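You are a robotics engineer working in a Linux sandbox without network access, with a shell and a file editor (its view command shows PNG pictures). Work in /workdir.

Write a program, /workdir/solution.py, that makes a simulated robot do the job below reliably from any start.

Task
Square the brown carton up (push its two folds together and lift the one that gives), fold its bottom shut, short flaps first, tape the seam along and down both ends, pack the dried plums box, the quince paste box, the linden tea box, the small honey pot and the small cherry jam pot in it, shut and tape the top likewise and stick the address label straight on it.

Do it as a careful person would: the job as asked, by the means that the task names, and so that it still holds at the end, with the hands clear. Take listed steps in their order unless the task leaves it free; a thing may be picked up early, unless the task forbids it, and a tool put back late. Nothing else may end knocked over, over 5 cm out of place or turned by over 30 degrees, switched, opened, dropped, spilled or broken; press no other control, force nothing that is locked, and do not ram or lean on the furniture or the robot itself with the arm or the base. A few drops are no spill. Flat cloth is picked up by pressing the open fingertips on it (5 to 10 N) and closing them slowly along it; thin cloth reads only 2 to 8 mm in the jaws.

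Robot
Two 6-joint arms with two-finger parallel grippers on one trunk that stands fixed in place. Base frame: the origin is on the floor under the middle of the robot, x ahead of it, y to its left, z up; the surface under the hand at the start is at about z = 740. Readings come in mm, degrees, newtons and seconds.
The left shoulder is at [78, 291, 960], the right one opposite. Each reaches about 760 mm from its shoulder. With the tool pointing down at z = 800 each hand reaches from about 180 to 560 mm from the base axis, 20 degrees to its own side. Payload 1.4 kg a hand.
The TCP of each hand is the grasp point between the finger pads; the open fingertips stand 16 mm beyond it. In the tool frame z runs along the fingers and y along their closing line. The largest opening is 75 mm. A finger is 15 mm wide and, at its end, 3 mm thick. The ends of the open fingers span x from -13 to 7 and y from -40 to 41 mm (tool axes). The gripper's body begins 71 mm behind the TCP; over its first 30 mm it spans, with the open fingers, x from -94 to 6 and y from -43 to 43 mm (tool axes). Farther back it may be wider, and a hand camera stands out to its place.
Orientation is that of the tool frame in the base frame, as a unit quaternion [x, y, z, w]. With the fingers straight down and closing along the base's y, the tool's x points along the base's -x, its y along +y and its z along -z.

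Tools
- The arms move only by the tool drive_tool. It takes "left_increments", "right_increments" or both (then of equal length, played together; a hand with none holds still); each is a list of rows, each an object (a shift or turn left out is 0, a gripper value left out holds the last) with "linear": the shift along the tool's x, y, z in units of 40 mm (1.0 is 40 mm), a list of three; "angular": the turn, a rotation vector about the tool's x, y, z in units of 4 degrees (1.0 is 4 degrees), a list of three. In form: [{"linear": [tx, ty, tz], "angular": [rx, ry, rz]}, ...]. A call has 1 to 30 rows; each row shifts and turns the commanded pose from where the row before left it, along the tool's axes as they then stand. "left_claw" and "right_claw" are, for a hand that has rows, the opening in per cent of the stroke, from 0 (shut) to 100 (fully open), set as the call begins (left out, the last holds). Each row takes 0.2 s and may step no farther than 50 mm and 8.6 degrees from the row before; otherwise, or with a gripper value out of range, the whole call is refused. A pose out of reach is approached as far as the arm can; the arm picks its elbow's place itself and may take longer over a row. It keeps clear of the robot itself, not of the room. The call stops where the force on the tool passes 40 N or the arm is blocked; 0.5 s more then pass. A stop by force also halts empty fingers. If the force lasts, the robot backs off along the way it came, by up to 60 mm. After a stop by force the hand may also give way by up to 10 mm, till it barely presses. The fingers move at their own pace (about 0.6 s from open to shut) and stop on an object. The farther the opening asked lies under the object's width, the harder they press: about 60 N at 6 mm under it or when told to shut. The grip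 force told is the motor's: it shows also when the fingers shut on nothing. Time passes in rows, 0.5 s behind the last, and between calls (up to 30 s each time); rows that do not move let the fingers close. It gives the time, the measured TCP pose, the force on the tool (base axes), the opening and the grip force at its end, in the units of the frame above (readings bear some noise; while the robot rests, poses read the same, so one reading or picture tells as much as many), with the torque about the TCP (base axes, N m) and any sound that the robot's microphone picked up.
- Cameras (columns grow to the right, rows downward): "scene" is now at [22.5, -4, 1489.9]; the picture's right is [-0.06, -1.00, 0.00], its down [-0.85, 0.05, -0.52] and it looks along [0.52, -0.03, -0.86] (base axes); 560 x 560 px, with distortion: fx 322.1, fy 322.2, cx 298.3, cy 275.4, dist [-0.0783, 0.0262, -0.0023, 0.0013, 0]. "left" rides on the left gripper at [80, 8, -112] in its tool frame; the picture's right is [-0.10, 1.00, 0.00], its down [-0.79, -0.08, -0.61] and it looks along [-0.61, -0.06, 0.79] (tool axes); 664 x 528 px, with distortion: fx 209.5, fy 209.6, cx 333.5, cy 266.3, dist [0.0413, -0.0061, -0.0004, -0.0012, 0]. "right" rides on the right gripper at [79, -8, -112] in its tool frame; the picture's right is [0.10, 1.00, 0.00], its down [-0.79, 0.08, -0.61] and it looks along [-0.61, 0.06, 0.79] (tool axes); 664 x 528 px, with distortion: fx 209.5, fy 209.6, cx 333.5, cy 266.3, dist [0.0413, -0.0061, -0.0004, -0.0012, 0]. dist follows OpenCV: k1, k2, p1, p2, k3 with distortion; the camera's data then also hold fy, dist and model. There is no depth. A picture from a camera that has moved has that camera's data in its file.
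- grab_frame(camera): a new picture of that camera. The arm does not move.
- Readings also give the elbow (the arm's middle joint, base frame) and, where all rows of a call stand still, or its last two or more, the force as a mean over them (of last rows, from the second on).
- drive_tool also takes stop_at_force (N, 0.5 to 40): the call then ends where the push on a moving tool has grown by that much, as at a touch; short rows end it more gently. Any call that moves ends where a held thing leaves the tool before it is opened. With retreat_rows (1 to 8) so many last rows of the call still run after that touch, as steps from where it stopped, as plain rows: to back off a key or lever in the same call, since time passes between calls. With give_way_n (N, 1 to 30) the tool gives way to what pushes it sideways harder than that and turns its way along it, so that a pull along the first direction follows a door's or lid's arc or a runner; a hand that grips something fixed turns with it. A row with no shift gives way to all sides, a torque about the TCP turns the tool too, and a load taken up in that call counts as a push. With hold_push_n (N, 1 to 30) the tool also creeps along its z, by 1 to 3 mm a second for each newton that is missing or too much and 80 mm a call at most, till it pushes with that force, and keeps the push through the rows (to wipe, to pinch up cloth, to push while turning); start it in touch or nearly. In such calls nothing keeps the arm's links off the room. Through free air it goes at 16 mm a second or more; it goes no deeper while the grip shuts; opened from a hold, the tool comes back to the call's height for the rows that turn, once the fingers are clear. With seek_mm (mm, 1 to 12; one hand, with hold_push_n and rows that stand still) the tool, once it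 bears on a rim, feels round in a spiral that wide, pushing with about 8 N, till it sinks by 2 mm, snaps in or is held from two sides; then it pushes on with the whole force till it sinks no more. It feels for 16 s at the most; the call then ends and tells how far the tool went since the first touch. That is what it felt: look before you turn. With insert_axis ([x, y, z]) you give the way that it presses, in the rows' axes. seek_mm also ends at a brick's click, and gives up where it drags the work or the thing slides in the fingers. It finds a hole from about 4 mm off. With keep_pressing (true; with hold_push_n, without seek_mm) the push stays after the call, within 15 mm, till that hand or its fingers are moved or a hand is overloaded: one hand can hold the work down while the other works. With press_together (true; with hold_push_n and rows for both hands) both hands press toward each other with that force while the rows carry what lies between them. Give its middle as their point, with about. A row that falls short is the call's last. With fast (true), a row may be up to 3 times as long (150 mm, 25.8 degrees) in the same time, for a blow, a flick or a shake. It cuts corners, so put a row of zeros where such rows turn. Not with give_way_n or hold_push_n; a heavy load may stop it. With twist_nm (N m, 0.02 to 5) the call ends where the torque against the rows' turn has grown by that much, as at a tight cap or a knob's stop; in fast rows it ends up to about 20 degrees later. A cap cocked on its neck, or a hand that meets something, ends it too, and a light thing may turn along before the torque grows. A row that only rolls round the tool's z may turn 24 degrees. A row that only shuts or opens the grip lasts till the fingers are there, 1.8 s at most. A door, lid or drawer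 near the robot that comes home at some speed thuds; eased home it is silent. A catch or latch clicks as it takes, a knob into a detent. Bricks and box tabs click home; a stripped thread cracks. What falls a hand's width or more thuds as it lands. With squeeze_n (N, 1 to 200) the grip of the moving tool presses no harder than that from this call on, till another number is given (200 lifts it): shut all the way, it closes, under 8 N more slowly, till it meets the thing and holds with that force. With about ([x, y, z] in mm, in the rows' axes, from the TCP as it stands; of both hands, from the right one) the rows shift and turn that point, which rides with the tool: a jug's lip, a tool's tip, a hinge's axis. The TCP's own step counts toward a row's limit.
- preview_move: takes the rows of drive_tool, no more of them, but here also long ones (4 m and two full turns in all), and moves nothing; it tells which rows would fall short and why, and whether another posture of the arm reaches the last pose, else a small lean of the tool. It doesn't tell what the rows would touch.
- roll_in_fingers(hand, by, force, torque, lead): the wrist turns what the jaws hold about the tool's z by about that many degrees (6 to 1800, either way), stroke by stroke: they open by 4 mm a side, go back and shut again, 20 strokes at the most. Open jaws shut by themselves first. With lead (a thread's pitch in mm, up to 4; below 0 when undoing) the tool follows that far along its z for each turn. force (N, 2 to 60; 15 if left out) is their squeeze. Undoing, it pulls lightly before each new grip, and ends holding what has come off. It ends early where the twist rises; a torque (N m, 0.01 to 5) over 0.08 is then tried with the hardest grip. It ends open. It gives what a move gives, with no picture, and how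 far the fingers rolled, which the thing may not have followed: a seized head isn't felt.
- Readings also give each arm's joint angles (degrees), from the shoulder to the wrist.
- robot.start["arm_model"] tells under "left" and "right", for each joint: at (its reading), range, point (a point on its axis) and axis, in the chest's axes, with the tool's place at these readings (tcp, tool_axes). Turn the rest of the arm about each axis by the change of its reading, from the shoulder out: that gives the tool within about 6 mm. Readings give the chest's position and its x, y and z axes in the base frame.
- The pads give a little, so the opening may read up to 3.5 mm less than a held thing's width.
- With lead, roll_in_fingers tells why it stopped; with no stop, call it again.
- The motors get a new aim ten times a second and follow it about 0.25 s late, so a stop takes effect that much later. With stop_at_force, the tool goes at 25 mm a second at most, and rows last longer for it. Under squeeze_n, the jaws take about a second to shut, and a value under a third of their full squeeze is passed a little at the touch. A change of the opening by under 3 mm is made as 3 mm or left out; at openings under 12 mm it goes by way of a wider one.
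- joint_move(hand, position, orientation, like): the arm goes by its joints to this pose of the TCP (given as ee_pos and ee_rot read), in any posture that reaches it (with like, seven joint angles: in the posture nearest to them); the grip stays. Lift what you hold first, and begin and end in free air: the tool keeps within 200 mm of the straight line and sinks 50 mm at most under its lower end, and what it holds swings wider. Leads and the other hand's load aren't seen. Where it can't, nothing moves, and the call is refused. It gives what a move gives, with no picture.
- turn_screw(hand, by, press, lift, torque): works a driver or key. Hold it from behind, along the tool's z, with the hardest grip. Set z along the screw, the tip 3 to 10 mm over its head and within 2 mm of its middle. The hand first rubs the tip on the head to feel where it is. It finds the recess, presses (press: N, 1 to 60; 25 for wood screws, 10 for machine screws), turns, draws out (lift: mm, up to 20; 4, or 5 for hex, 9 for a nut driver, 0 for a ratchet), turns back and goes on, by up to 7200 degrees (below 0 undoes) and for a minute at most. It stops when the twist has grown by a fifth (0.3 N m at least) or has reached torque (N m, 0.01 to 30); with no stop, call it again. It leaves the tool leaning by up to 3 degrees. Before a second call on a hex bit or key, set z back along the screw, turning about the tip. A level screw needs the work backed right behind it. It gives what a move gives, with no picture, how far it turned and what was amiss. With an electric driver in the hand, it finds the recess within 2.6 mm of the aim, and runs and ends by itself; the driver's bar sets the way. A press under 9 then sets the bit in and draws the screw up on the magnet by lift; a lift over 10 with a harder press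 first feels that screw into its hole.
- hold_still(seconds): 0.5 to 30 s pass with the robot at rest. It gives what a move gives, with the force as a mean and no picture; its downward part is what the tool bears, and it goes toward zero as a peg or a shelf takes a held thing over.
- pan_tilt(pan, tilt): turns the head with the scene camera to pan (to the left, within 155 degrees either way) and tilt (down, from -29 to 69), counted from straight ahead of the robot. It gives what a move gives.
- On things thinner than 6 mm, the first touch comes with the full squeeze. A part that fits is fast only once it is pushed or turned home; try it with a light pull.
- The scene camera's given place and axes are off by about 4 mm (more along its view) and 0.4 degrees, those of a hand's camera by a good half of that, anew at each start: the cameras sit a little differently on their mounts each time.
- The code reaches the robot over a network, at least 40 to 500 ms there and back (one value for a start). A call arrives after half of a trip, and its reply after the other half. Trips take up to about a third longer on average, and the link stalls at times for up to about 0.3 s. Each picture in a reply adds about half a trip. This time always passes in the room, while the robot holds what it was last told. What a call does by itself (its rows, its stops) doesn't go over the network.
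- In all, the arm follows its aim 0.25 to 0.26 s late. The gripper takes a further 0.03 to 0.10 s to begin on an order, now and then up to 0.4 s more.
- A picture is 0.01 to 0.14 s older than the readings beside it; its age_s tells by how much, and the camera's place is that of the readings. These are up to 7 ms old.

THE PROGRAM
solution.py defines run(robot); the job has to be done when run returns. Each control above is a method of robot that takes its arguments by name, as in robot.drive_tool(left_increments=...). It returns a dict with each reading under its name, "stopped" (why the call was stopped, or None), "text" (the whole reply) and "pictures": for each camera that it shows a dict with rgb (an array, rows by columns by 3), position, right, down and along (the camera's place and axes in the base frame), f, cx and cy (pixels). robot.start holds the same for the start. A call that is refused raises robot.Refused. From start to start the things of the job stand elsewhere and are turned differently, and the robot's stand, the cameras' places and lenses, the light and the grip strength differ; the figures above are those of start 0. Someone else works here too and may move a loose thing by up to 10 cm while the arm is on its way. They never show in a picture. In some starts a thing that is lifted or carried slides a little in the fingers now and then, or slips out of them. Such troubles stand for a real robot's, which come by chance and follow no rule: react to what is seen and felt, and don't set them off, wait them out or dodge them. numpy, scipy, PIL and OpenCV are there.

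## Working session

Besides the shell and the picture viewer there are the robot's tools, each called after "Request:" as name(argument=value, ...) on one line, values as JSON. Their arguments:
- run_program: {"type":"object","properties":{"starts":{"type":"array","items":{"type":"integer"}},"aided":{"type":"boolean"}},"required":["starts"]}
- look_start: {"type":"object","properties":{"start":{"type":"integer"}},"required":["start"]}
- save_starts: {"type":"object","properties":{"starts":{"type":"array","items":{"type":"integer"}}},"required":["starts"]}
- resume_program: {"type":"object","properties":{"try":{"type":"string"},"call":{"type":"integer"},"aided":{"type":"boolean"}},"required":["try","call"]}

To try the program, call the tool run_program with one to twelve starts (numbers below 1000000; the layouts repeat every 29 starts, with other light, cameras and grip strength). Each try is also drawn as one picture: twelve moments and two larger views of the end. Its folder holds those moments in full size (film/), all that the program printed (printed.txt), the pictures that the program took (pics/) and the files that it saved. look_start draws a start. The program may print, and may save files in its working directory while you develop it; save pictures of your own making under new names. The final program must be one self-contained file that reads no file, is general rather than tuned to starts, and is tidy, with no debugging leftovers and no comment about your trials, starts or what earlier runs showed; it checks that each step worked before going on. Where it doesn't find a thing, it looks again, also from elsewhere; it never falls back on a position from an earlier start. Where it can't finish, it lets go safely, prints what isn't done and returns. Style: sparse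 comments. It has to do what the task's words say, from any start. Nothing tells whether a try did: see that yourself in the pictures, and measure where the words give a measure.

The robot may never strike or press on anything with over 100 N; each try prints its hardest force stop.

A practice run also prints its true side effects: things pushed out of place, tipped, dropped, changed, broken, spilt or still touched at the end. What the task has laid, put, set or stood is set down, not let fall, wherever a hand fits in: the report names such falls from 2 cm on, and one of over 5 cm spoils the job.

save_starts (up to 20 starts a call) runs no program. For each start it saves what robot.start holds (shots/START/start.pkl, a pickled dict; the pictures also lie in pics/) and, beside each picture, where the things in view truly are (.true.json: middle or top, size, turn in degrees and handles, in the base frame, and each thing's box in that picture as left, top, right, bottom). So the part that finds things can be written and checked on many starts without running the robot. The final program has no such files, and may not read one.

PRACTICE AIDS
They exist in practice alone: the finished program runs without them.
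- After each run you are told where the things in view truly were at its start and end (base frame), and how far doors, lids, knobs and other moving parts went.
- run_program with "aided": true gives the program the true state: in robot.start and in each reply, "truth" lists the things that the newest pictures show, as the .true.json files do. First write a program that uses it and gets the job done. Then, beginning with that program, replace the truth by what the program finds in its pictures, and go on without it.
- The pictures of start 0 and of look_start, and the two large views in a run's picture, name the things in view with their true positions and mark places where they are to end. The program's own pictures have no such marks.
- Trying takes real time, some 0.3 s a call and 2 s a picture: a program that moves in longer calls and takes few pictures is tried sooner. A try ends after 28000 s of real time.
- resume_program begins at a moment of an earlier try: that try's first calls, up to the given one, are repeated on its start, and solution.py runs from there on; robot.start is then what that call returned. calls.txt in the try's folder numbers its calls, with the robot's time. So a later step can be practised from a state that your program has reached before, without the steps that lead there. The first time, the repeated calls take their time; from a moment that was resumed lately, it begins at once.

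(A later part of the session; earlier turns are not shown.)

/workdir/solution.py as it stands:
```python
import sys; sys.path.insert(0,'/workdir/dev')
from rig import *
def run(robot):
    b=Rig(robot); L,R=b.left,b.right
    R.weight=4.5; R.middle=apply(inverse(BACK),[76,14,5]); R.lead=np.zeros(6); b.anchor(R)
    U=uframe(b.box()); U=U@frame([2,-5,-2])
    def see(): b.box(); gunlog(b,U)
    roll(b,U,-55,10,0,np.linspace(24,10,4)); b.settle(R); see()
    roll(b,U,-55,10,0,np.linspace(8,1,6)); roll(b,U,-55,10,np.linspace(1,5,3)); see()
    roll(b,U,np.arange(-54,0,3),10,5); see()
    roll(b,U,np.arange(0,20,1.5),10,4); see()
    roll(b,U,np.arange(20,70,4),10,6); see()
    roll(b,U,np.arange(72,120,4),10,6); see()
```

View /workdir/dev/m.png

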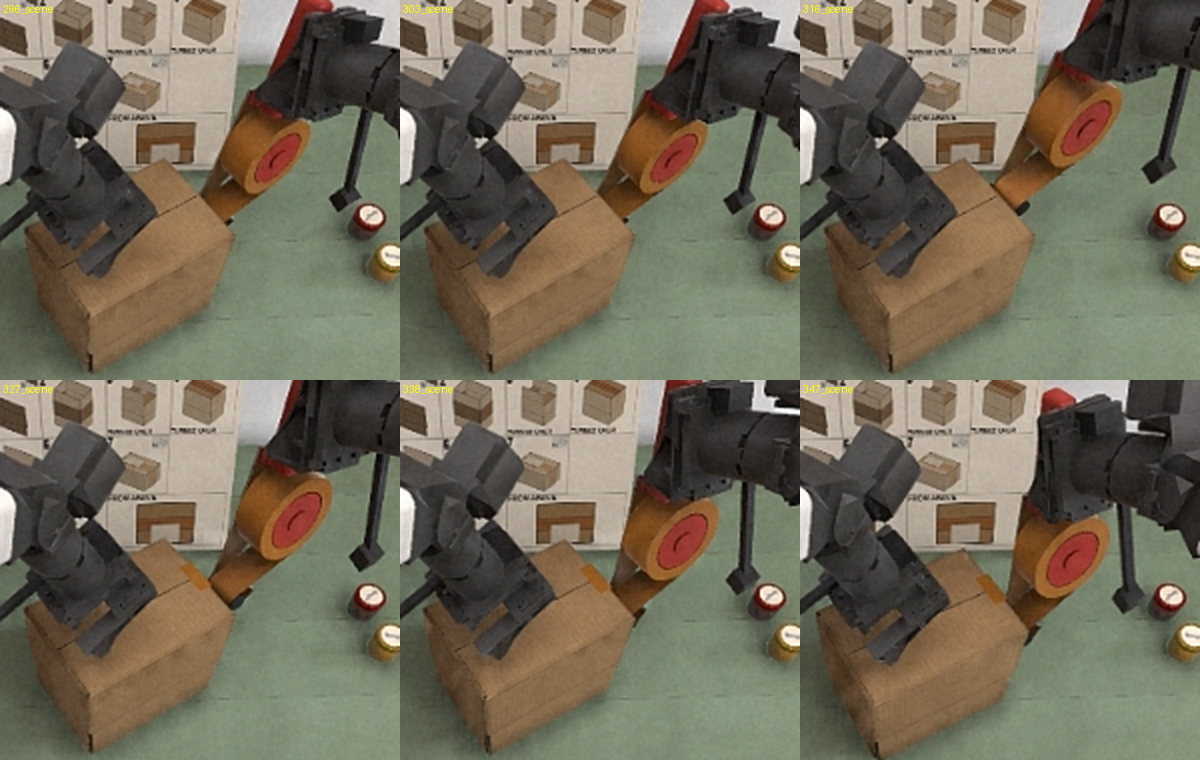

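```bash
cd /workdir; ls; wc -l src/*.py dev/*.py solution.py
```

```text
dev
pics
runs
shots
solution.py
src
start0
  277 src/a_core.py
  170 src/b_motion.py
  124 src/c_stroke.py
   71 dev/calfit.py
   17 dev/calmodel.py
   43 dev/calmodel2.py
   11 dev/cam.py
   33 dev/dry.py
   37 dev/kin.py
   37 dev/layouts.py
   41 dev/lib0.py
   16 dev/mont.py
    7 dev/q.py
  170 dev/rig.py
  143 dev/rig0.py
   98 dev/steps.py
   12 dev/summ.py
   16 dev/view.py
   13 solution.py
 1336 total
```

```bash
cd /workdir; cat src/a_core.py src/b_motion.py
```

```text
import itertools

import cv2
import numpy as np
from scipy import ndimage
from scipy.spatial.transform import Rotation, Slerp

TABLE = 740.0
X, Y, Z = np.eye(3)
SIDES = ('left', 'right')
SIGN = {'left': 1, 'right': -1}
JOINTS = [0, 1, 3, 4, 5, 6]
STIFFNESS = np.array([80., 80, 80, 10, 10, 10])          # N m per radian
UPPER_ARM, FOREARM, HAND_LINK, ELBOW_KINK = 264., 252.2, 74., 13.76
WRIST = np.array([-44., 0, -166.3])                      # where the last two joint axes meet, in the tool frame
DEADBAND = np.array([.22, .9, .72, .7, .8, .58])         # degrees that friction holds a joint back
MOST_BIAS = np.array([2., 2.5, 2.5, 7, 7, 6])
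LINK_BALLS = 17


class Trouble(Exception):
    pass


# ---------------------------------------------------------------- geometry

def unit(v):
    return np.asarray(v, float) / np.linalg.norm(v)


def turn(axis, degrees):
    x, y, z = unit(axis)
    c, s = np.cos(np.radians(degrees)), np.sin(np.radians(degrees))
    k = 1 - c
    return np.array([[c + x * x * k, x * y * k - z * s, x * z * k + y * s],
                     [x * y * k + z * s, c + y * y * k, y * z * k - x * s],
                     [x * z * k - y * s, y * z * k + x * s, c + z * z * k]])


def frame(place=(0, 0, 0), axes=np.eye(3)):
    pose = np.eye(4)
    pose[:3, :3], pose[:3, 3] = axes, place
    return pose


def apply(pose, points):
    return np.asarray(points, float) @ pose[:3, :3].T + pose[:3, 3]


def inverse(pose):
    return frame(-pose[:3, :3].T @ pose[:3, 3], pose[:3, :3].T)


def swing(point, axis, degrees):
    axes = turn(axis, degrees)
    return frame(point - axes @ np.asarray(point, float), axes)


def nudge(pose, step):
    """The pose shifted by step[:3] mm and turned in place by step[3:] degrees, in base axes."""
    return frame(pose[:3, 3] + step[:3], cv2.Rodrigues(np.radians(step[3:]))[0] @ pose[:3, :3])


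def gap(a, b):
    """The step that nudges pose a to pose b."""
    spin = Rotation.from_matrix(b[:3, :3] @ a[:3, :3].T).as_rotvec(degrees=True)
    return np.r_[b[:3, 3] - a[:3, 3], spin]


def pointing(along, closing):
    """Tool axes with the fingers along one direction, closing along another."""
    z = unit(along)
    y = unit(closing - z * (z @ closing))
    return np.c_[np.cross(y, z), y, z]


def line(a, b, mm=10., degrees=None):
    step = gap(a, b)
    count = max(1, np.linalg.norm(step[:3]) / mm, np.linalg.norm(step[3:]) / (degrees or min(7, mm / 3)))
    return [nudge(a, step * t) for t in np.linspace(0, 1, int(np.ceil(count)) + 1)[1:]]


def route(poses, mm=10., degrees=None):
    return [p for a, b in zip(poses, poses[1:]) for p in line(a, b, mm, degrees)]


def wrap(degrees, period=360.):
    return (degrees + period / 2) % period - period / 2


def heading(v):
    return np.degrees(np.arctan2(v[1], v[0]))


def level(degrees):
    return np.array([np.cos(np.radians(degrees)), np.sin(np.radians(degrees)), 0])


DOWN = pointing(-Z, Y)


# ---------------------------------------------------------------- arms

class Arm:
    """One arm. Poses and joint angles are true ones unless they are called read or sent."""

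    def __init__(self, start, side):
        model = start['arm_model'][side]
        chest = frame(start['chest position'], Rotation.from_matrix(np.array(start['chest axes']).T).as_matrix())
        self.side = side
        self.zero = np.array(model['at'])[JOINTS]
        self.limits = np.array(model['range'])[JOINTS] + [2, -2]
        self.limits[2, 0] = 22
        self.points = apply(chest, np.array(model['point'])[JOINTS])
        self.axes = np.array([unit(chest[:3, :3] @ a) for a in np.array(model['axis'])[JOINTS]])
        self.tool = chest @ frame(model['tcp'], Rotation.from_matrix(np.array(model['tool_axes']).T).as_matrix())
        self.offset, self.busy = np.zeros(6), False
        self.weight, self.middle, self.load = 0., np.zeros(3), np.zeros((0, 4))      # what is held, in the tool frame
        self.read(start)
        self.lens = inverse(self.read_pose) @ camera_pose(start['pictures'][side])
        self.reset()

    def read(self, reply):
        self.read_pose = frame(reply[self.side + '_ee_pos'], Rotation.from_quat(reply[self.side + '_ee_rot']).as_matrix())
        self.read_q = np.array(reply[self.side + '_joint angles'])[JOINTS]
        self.width = reply[self.side + '_gripper_width']

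    def reset(self):
        self.sent, self.sent_q = self.read_pose, self.read_q
        self.aim, self.rub, self.lead, self.bias = self.q, np.zeros(6), np.zeros(6), np.zeros(6)
        self.anchored = False

    @property
    def q(self):
        return self.read_q + self.offset

    @property
    def pose(self):
        return self.forward(self.q) @ inverse(self.forward(self.read_q)) @ self.read_pose

    @property
    def goal(self):
        return self.forward(self.aim)

    def links(self, q):
        """Tool pose, joint places and joint axes for one or many sets of joint angles."""
        angles = np.radians(np.asarray(q) - self.zero)
        pose = np.broadcast_to(np.eye(4), (*angles.shape[:-1], 4, 4)).copy()
        axes, place, points, directions = pose[..., :3, :3], pose[..., :3, 3], [], []
        for point, axis, angle in zip(self.points, self.axes, np.moveaxis(angles, -1, 0)):
            points.append(axes @ point + place)
            directions.append(axes @ axis)
            cross, angle = np.cross(np.eye(3), axis), angle[..., None, None]
            axes[:] = axes @ (np.eye(3) + np.sin(angle) * cross + (1 - np.cos(angle)) * (cross @ cross))
            place[:] = points[-1] - axes @ point
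        return pose @ self.tool, np.stack(points, -2), np.stack(directions, -2)

    def forward(self, q):
        return self.links(q)[0]

    def balls(self, q):
        """The room that hand, load and arm take, for each row of joint angles."""
        poses, points, _ = self.links(np.reshape(q, (-1, 6)))
        hand = np.vstack([hand_balls(self.width), self.load])
        centres = hand[:, :3] @ poses[:, :3, :3].transpose(0, 2, 1) + poses[:, None, :3, 3]
        wrist = poses[:, :3, 3] + poses[:, :3, :3] @ WRIST
        bones = [points[:, 1] - Z * 40, points[:, 2], points[:, 3], wrist]
        links = [np.linspace(a, b, n, axis=1) for a, b, n in zip(bones, bones[1:], (7, 7, 3))]
        centres = np.concatenate([*links, centres], 1)
        radii = np.r_[np.full(LINK_BALLS, 42.), hand[:, 3]]
        return np.concatenate([centres, np.broadcast_to(radii[:, None], (len(poses), len(radii), 1))], -1)

    def jacobian(self, q, point=(0, 0, 0)):
        pose, points, directions = self.links(q)
        point = apply(pose, point)
        return pose, np.vstack([np.cross(directions, point - points).T, directions.T])

    def joints(self, poses):
        """Joint angles for many poses, and how many degrees each pose is from the nearest limit."""
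        poses = np.asarray(poses)
        axes = poses[..., :3, :3]
        wrist = poses[..., :3, 3] + axes @ WRIST - self.points[0] * [1, 1, 0]
        pan = np.arctan2(wrist[..., 1], wrist[..., 0])
        out = np.stack([np.cos(pan), np.sin(pan), 0 * pan], -1)
        side = np.cross(Z, out)
        along = axes[..., 2]
        dip = np.arctan2(-along[..., 2], (along * out).sum(-1))
        reach = np.hypot(wrist[..., 0], wrist[..., 1]) - 20 - HAND_LINK * np.cos(dip)
        rise = wrist[..., 2] - self.points[1, 2] + HAND_LINK * np.sin(dip)
        span = np.hypot(reach, rise)
        bend = np.arccos(np.clip((span ** 2 - UPPER_ARM ** 2 - FOREARM ** 2) / (2 * UPPER_ARM * FOREARM), -1, 1))
        shoulder = np.arctan2(reach, rise) - np.arctan2(FOREARM * np.sin(bend), UPPER_ARM + FOREARM * np.cos(bend))
        below = -out * np.sin(dip)[..., None] - Z * np.cos(dip)[..., None]
        roll = np.arctan2(-(below * axes[..., 1]).sum(-1), (below * axes[..., 0]).sum(-1))
        sway = np.arcsin(np.clip((along * side).sum(-1), -1, 1))
        mirror = -SIGN[self.side]
        q = np.degrees(np.stack([pan * mirror, shoulder, bend, dip - shoulder - bend, -sway * mirror, roll * mirror], -1))
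        q = wrap(q + [0, 0, ELBOW_KINK, 90 - ELBOW_KINK, 90, 0])
        read = q - self.offset
        return q, np.minimum(read - self.limits[:, 0], self.limits[:, 1] - read).min(-1)

    def solve(self, poses):
        """Joint angles for a pose or a path, or None where any of it is out of reach."""
        q, room = self.joints(poses)
        return q if room.min() >= 0 else None

    def give(self, q, force, point=(0, 0, 0)):
        """How far the command has to lead the joints to exert a force (and a torque, in N mm) at a point of the tool."""
        return np.degrees(self.jacobian(q, point)[1][:len(force)].T @ force / 1000 / STIFFNESS)

    def correct(self, point=None, normal=None, gain=.7):
        """Adds the joints' error to the command, except for what a surface that the point bears on accounts for."""
        error = self.aim - self.q
        if normal is not None:
            lever = normal @ self.jacobian(self.q, point)[1][:3]
            error = error - lever / STIFFNESS * (lever @ error) / (lever @ (lever / STIFFNESS))
        self.bias = np.clip(self.bias + gain * error, -MOST_BIAS, MOST_BIAS)

    def rows(self, path, leads):
        """Rows for a joint path; the command runs ahead of each joint by its friction."""
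        rows = []
        for q, lead in zip(path, leads):
            self.rub = np.clip(self.rub + (q - self.aim) / .15, -1, 1)
            self.aim, self.lead = q, lead
            if self.weight:
                lead = lead + self.give(q, Z * self.weight, self.middle)
            low, high = (self.limits + [-1.5, 1.5]).T
            self.sent_q = np.clip(q - self.offset + lead + self.bias + self.rub * (DEADBAND + .15 * np.abs(lead)), low, high)
            steps = []
            for pose in line(self.sent, self.forward(self.sent_q), 48, 8.4):
                step = gap(self.sent, pose).reshape(2, 3) @ self.sent[:3, :3]
                steps.append({'linear': (step[0] / 40).tolist(), 'angular': (step[1] / 4).tolist()})
                self.sent = pose
            rows.append(steps)
        return rows


def camera_pose(picture):
    axes = np.c_[picture['right'], picture['down'], picture['along']]
    return frame(picture['position'], Rotation.from_matrix(axes).as_matrix())


# ---------------------------------------------------------------- room taken by the arms

def chain(a, b, radius, count):
    return np.c_[np.linspace(a, b, count), np.broadcast_to(radius, count)]


def hand_balls(width):
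    """The hand as balls (x, y, z, radius) in the tool frame."""
    parts = [chain([-44, 0, -105], [-44, 0, -185], 32, 4), chain([-50, 0, -180], [-85, 0, -180], 33, 2),
             chain([0, 0, -125], [70, 0, -122], 10, 5), chain([83, 0, -118], [83, 0, -118], 24, 1)]
    for y in (-30, -10, 10, 30):
        parts.append(chain([-7, y, -78], [-81, y, -78], 15, 5))
    for z, back, thick in ((13, -9, 3), (4, -14, 6), (-7, -23, 9), (-20, -35, 12), (-36, -57, 17), (-54, -94, 23)):
        r = thick / 2
        for side in (-1, 1):
            y = side * (width / 2 + r)
            parts.append(chain([6 - r, y, z], [back + r, y, z], r, 3 + (z < -30) + (z < -50)))
    return np.vstack(parts)


def box_distance(balls, pose, half):
    reach = np.abs((balls[..., :3] - pose[:3, 3]) @ pose[:3, :3]) - half
    return np.linalg.norm(np.maximum(reach, 0), axis=-1) + np.minimum(reach.max(-1), 0) - balls[..., 3]


def ball_distance(a, b):
    between = np.linalg.norm(a[..., :, None, :3] - b[..., None, :, :3], axis=-1) - a[..., :, None, 3] - b[..., None, :, 3]
    return between.min((-1, -2))


def block(pose, size):
    return pose, np.asarray(size, float) / 2


BODY = [block(frame([31, 0, 872]), [208, 830, 40]), block(frame([-37, 0, 1200]), [90, 90, 700])]
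from a_core import *


# ---------------------------------------------------------------- moving

class Mover:
    """Both arms, and the blocks that free moves keep clear of."""

    def __init__(self, robot):
        self.robot, self.reply = robot, robot.start
        self.arms = {side: Arm(robot.start, side) for side in SIDES}
        self.left, self.right = self.arms['left'], self.arms['right']
        self.blocks = {'table': [block(frame([650, 0, TABLE - 50]), [800, 2000, 100])]}
        self.dice = np.random.default_rng(0)

    def take(self, reply):
        self.reply = reply
        for arm in self.arms.values():
            arm.read(reply)
        return reply

    def other(self, arm):
        return self.right if arm is self.left else self.left

    def self_room(self, balls):
        hand = balls[:, LINK_BALLS:]
        body = np.min([box_distance(hand, *b).min(-1) for b in BODY], 0)
        return np.minimum(body - 30, ball_distance(hand, balls[:, :5]) - 15)

    def room(self, arm, q, margin=20, ignore=(), alone=False):
        """For each row of joint angles, the clearance in mm beyond the margins."""
        balls = arm.balls(q)
        room = [self.self_room(balls)]
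        if not alone:
            other = self.other(arm)
            room.append(ball_distance(balls, other.balls(other.aim)) - 35)
        for name, blocks in self.blocks.items():
            if name not in ignore:
                room += [box_distance(balls, *b).min(-1) - margin for b in blocks]
        return np.min(room, 0)

    def drive(self, paths, leads=None, rest=2, **options):
        """Plays joint paths, one for each arm that moves; False if a force stopped them."""
        count = max(map(len, paths.values())) + rest
        saved = {arm: dict(vars(arm)) for arm in paths}
        steps = {}
        for arm, path in paths.items():
            lead = (leads or {}).get(arm, [arm.lead])
            steps[arm] = arm.rows(padded(path, count), padded(lead, count))
        rows = {arm: [] for arm in paths}
        for i in range(count):
            longest = max(len(s[i]) for s in steps.values())
            for arm in paths:
                rows[arm] += steps[arm][i] + [{}] * (longest - len(steps[arm][i]))
        count = len(rows[arm])
        for i, part in enumerate(np.array_split(np.arange(count), -(-count // 30))):
            call = {arm.side + '_increments': [rows[arm][k] for k in part] for arm in paths}
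            verdict = self.robot.preview_move(**call)['text']
            if 'fall short' in verdict:
                for arm in paths:
                    vars(arm).update(saved[arm])
                    if i:
                        arm.read(self.reply)
                        arm.reset()
                        self.anchor(arm)
                raise Trouble(verdict)
            reply = self.take(self.robot.drive_tool(**call, **options))
            if reply['stopped']:
                for arm in self.arms.values():
                    arm.reset()
                return False
        return True

    def anchor(self, arm):
        """Makes the robot's commanded pose known again; for a hand in free air."""
        arm.sent = arm.forward(arm.sent_q)
        spin = Rotation.from_matrix(arm.sent[:3, :3]).as_quat()
        self.take(self.robot.joint_move(hand=arm.side, position=arm.sent[:3, 3].tolist(), orientation=spin.tolist()))
        arm.anchored = True

    def push(self, *moves, **options):
        """Each move is (arm, poses) or (arm, poses, forces that the tool is to exert along them)."""
        paths, leads = {}, {}
        for arm, poses, *forces in moves:
            paths[arm] = arm.solve(poses)
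            if paths[arm] is None:
                raise Trouble('the %s hand cannot reach along its path' % arm.side)
            forces = np.asarray(forces[0] if forces else np.zeros(3), float)
            forces = np.broadcast_to(forces, (len(poses), forces.shape[-1]))
            leads[arm] = [arm.give(q, force) for q, force in zip(paths[arm], forces)]
        return self.drive(paths, leads, **options)

    def follow(self, arm, poses, forces=np.zeros(3), point=None, normals=None, step=3):
        """Like push, but a few rows at a time, correcting as it goes."""
        forces = np.broadcast_to(forces, (len(poses), np.shape(forces)[-1]))
        for i in range(0, len(poses), step):
            last = min(i + step, len(poses)) - 1
            if not self.push((arm, poses[i:i + step], forces[i:i + step]), rest=0):
                return False
            arm.correct(point, None if normals is None else normals[last])
        return True

    def slide(self, arm, *poses, mm=12, **options):
        return self.push((arm, route([arm.goal, *poses], mm)), **options)

    def travel(self, arm, pose, margin=20, ignore=(), pace=6):
        """A free move around the known blocks."""
        goal = arm.solve(pose) if np.ndim(pose) == 2 else np.array(pose, float)
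        if goal is None:
            raise Trouble('the %s hand cannot reach a pose' % arm.side)
        ends = np.minimum(self.room(arm, [arm.aim, goal], margin, ignore), 0)

        def free(a, b):
            path = joint_line(a, b, 2.5)
            near = np.linalg.norm(arm.forward(path)[:, None, :3, 3] - arm.forward([arm.aim, goal])[:, :3, 3], axis=-1)
            return (self.room(arm, path, margin, ignore) >= np.minimum(ends - 2 + near / 5, 0).min(-1)).all()

        for stops in self.detours(arm, goal, free):
            arm.bias = np.zeros(6)
            path = np.vstack([joint_line(a, b, pace) for a, b in zip(stops, stops[1:])])
            if not self.drive({arm: path}, {arm: [np.zeros(6)]}):
                raise Trouble('the %s hand met something on its way' % arm.side)
            if not arm.anchored:
                self.anchor(arm)
            return
        raise Trouble('no free way for the %s hand' % arm.side)

    def detours(self, arm, goal, free):
        start = arm.aim
        if free(start, goal):
            yield [start, goal]
        spread = self.dice.normal(size=(500, 6)) * [14, 18, 20, 22, 15, 20] * self.dice.uniform(.3, 2, (500, 1))
        vias = start + (goal - start) * self.dice.uniform(size=(500, 1)) + spread + [0, -10, -8, 0, 0, 0]
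        vias = np.clip(vias, *(arm.limits + arm.offset[:, None] + [3, -3]).T)
        vias = vias[self.room(arm, vias) > 0]
        cost = sum(np.linalg.norm((vias - end) * [1.5, 1.5, 1, .7, .5, .3], axis=1) for end in (start, goal))
        outs, ins = [], []
        for via in vias[np.argsort(cost)]:
            leaves, arrives = free(start, via), free(via, goal)
            if leaves and arrives:
                yield [start, via, goal]
            outs += [via] * int(leaves)
            ins += [via] * int(arrives)
        for a, b in itertools.product(outs[:20], ins[:20]):
            if free(a, b):
                yield [start, a, b, goal]

    def grip(self, arm, mm, **options):
        self.take(self.robot.drive_tool(**{arm.side + '_increments': [{}], arm.side + '_claw': mm / .75}, **options))
        return arm.width

    def settle(self, arm, mm=1.5, times=4):
        """Takes out what friction and sag have left of the error, in free air."""
        for _ in range(times):
            error = arm.aim - arm.q
            if np.linalg.norm(gap(arm.pose, arm.goal) * [1, 1, 1, 1.5, 1.5, 1.5]) < mm:
                return
            off = np.abs(error) > .12
            turned = off & (arm.rub * error < 0)
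            arm.bias = arm.bias + error * (off & ~turned) * .9
            arm.rub = np.where(off, np.sign(error), arm.rub)
            self.drive({arm: [arm.aim]}, rest=1)


def padded(rows, count):
    return list(rows) + [rows[-1]] * (count - len(rows))


def joint_line(a, b, degrees):
    return np.linspace(a, b, int(np.abs((b - a) * [1.3, 1.3, 1, .8, .8, .6]).max() / degrees) + 2)[1:]
```

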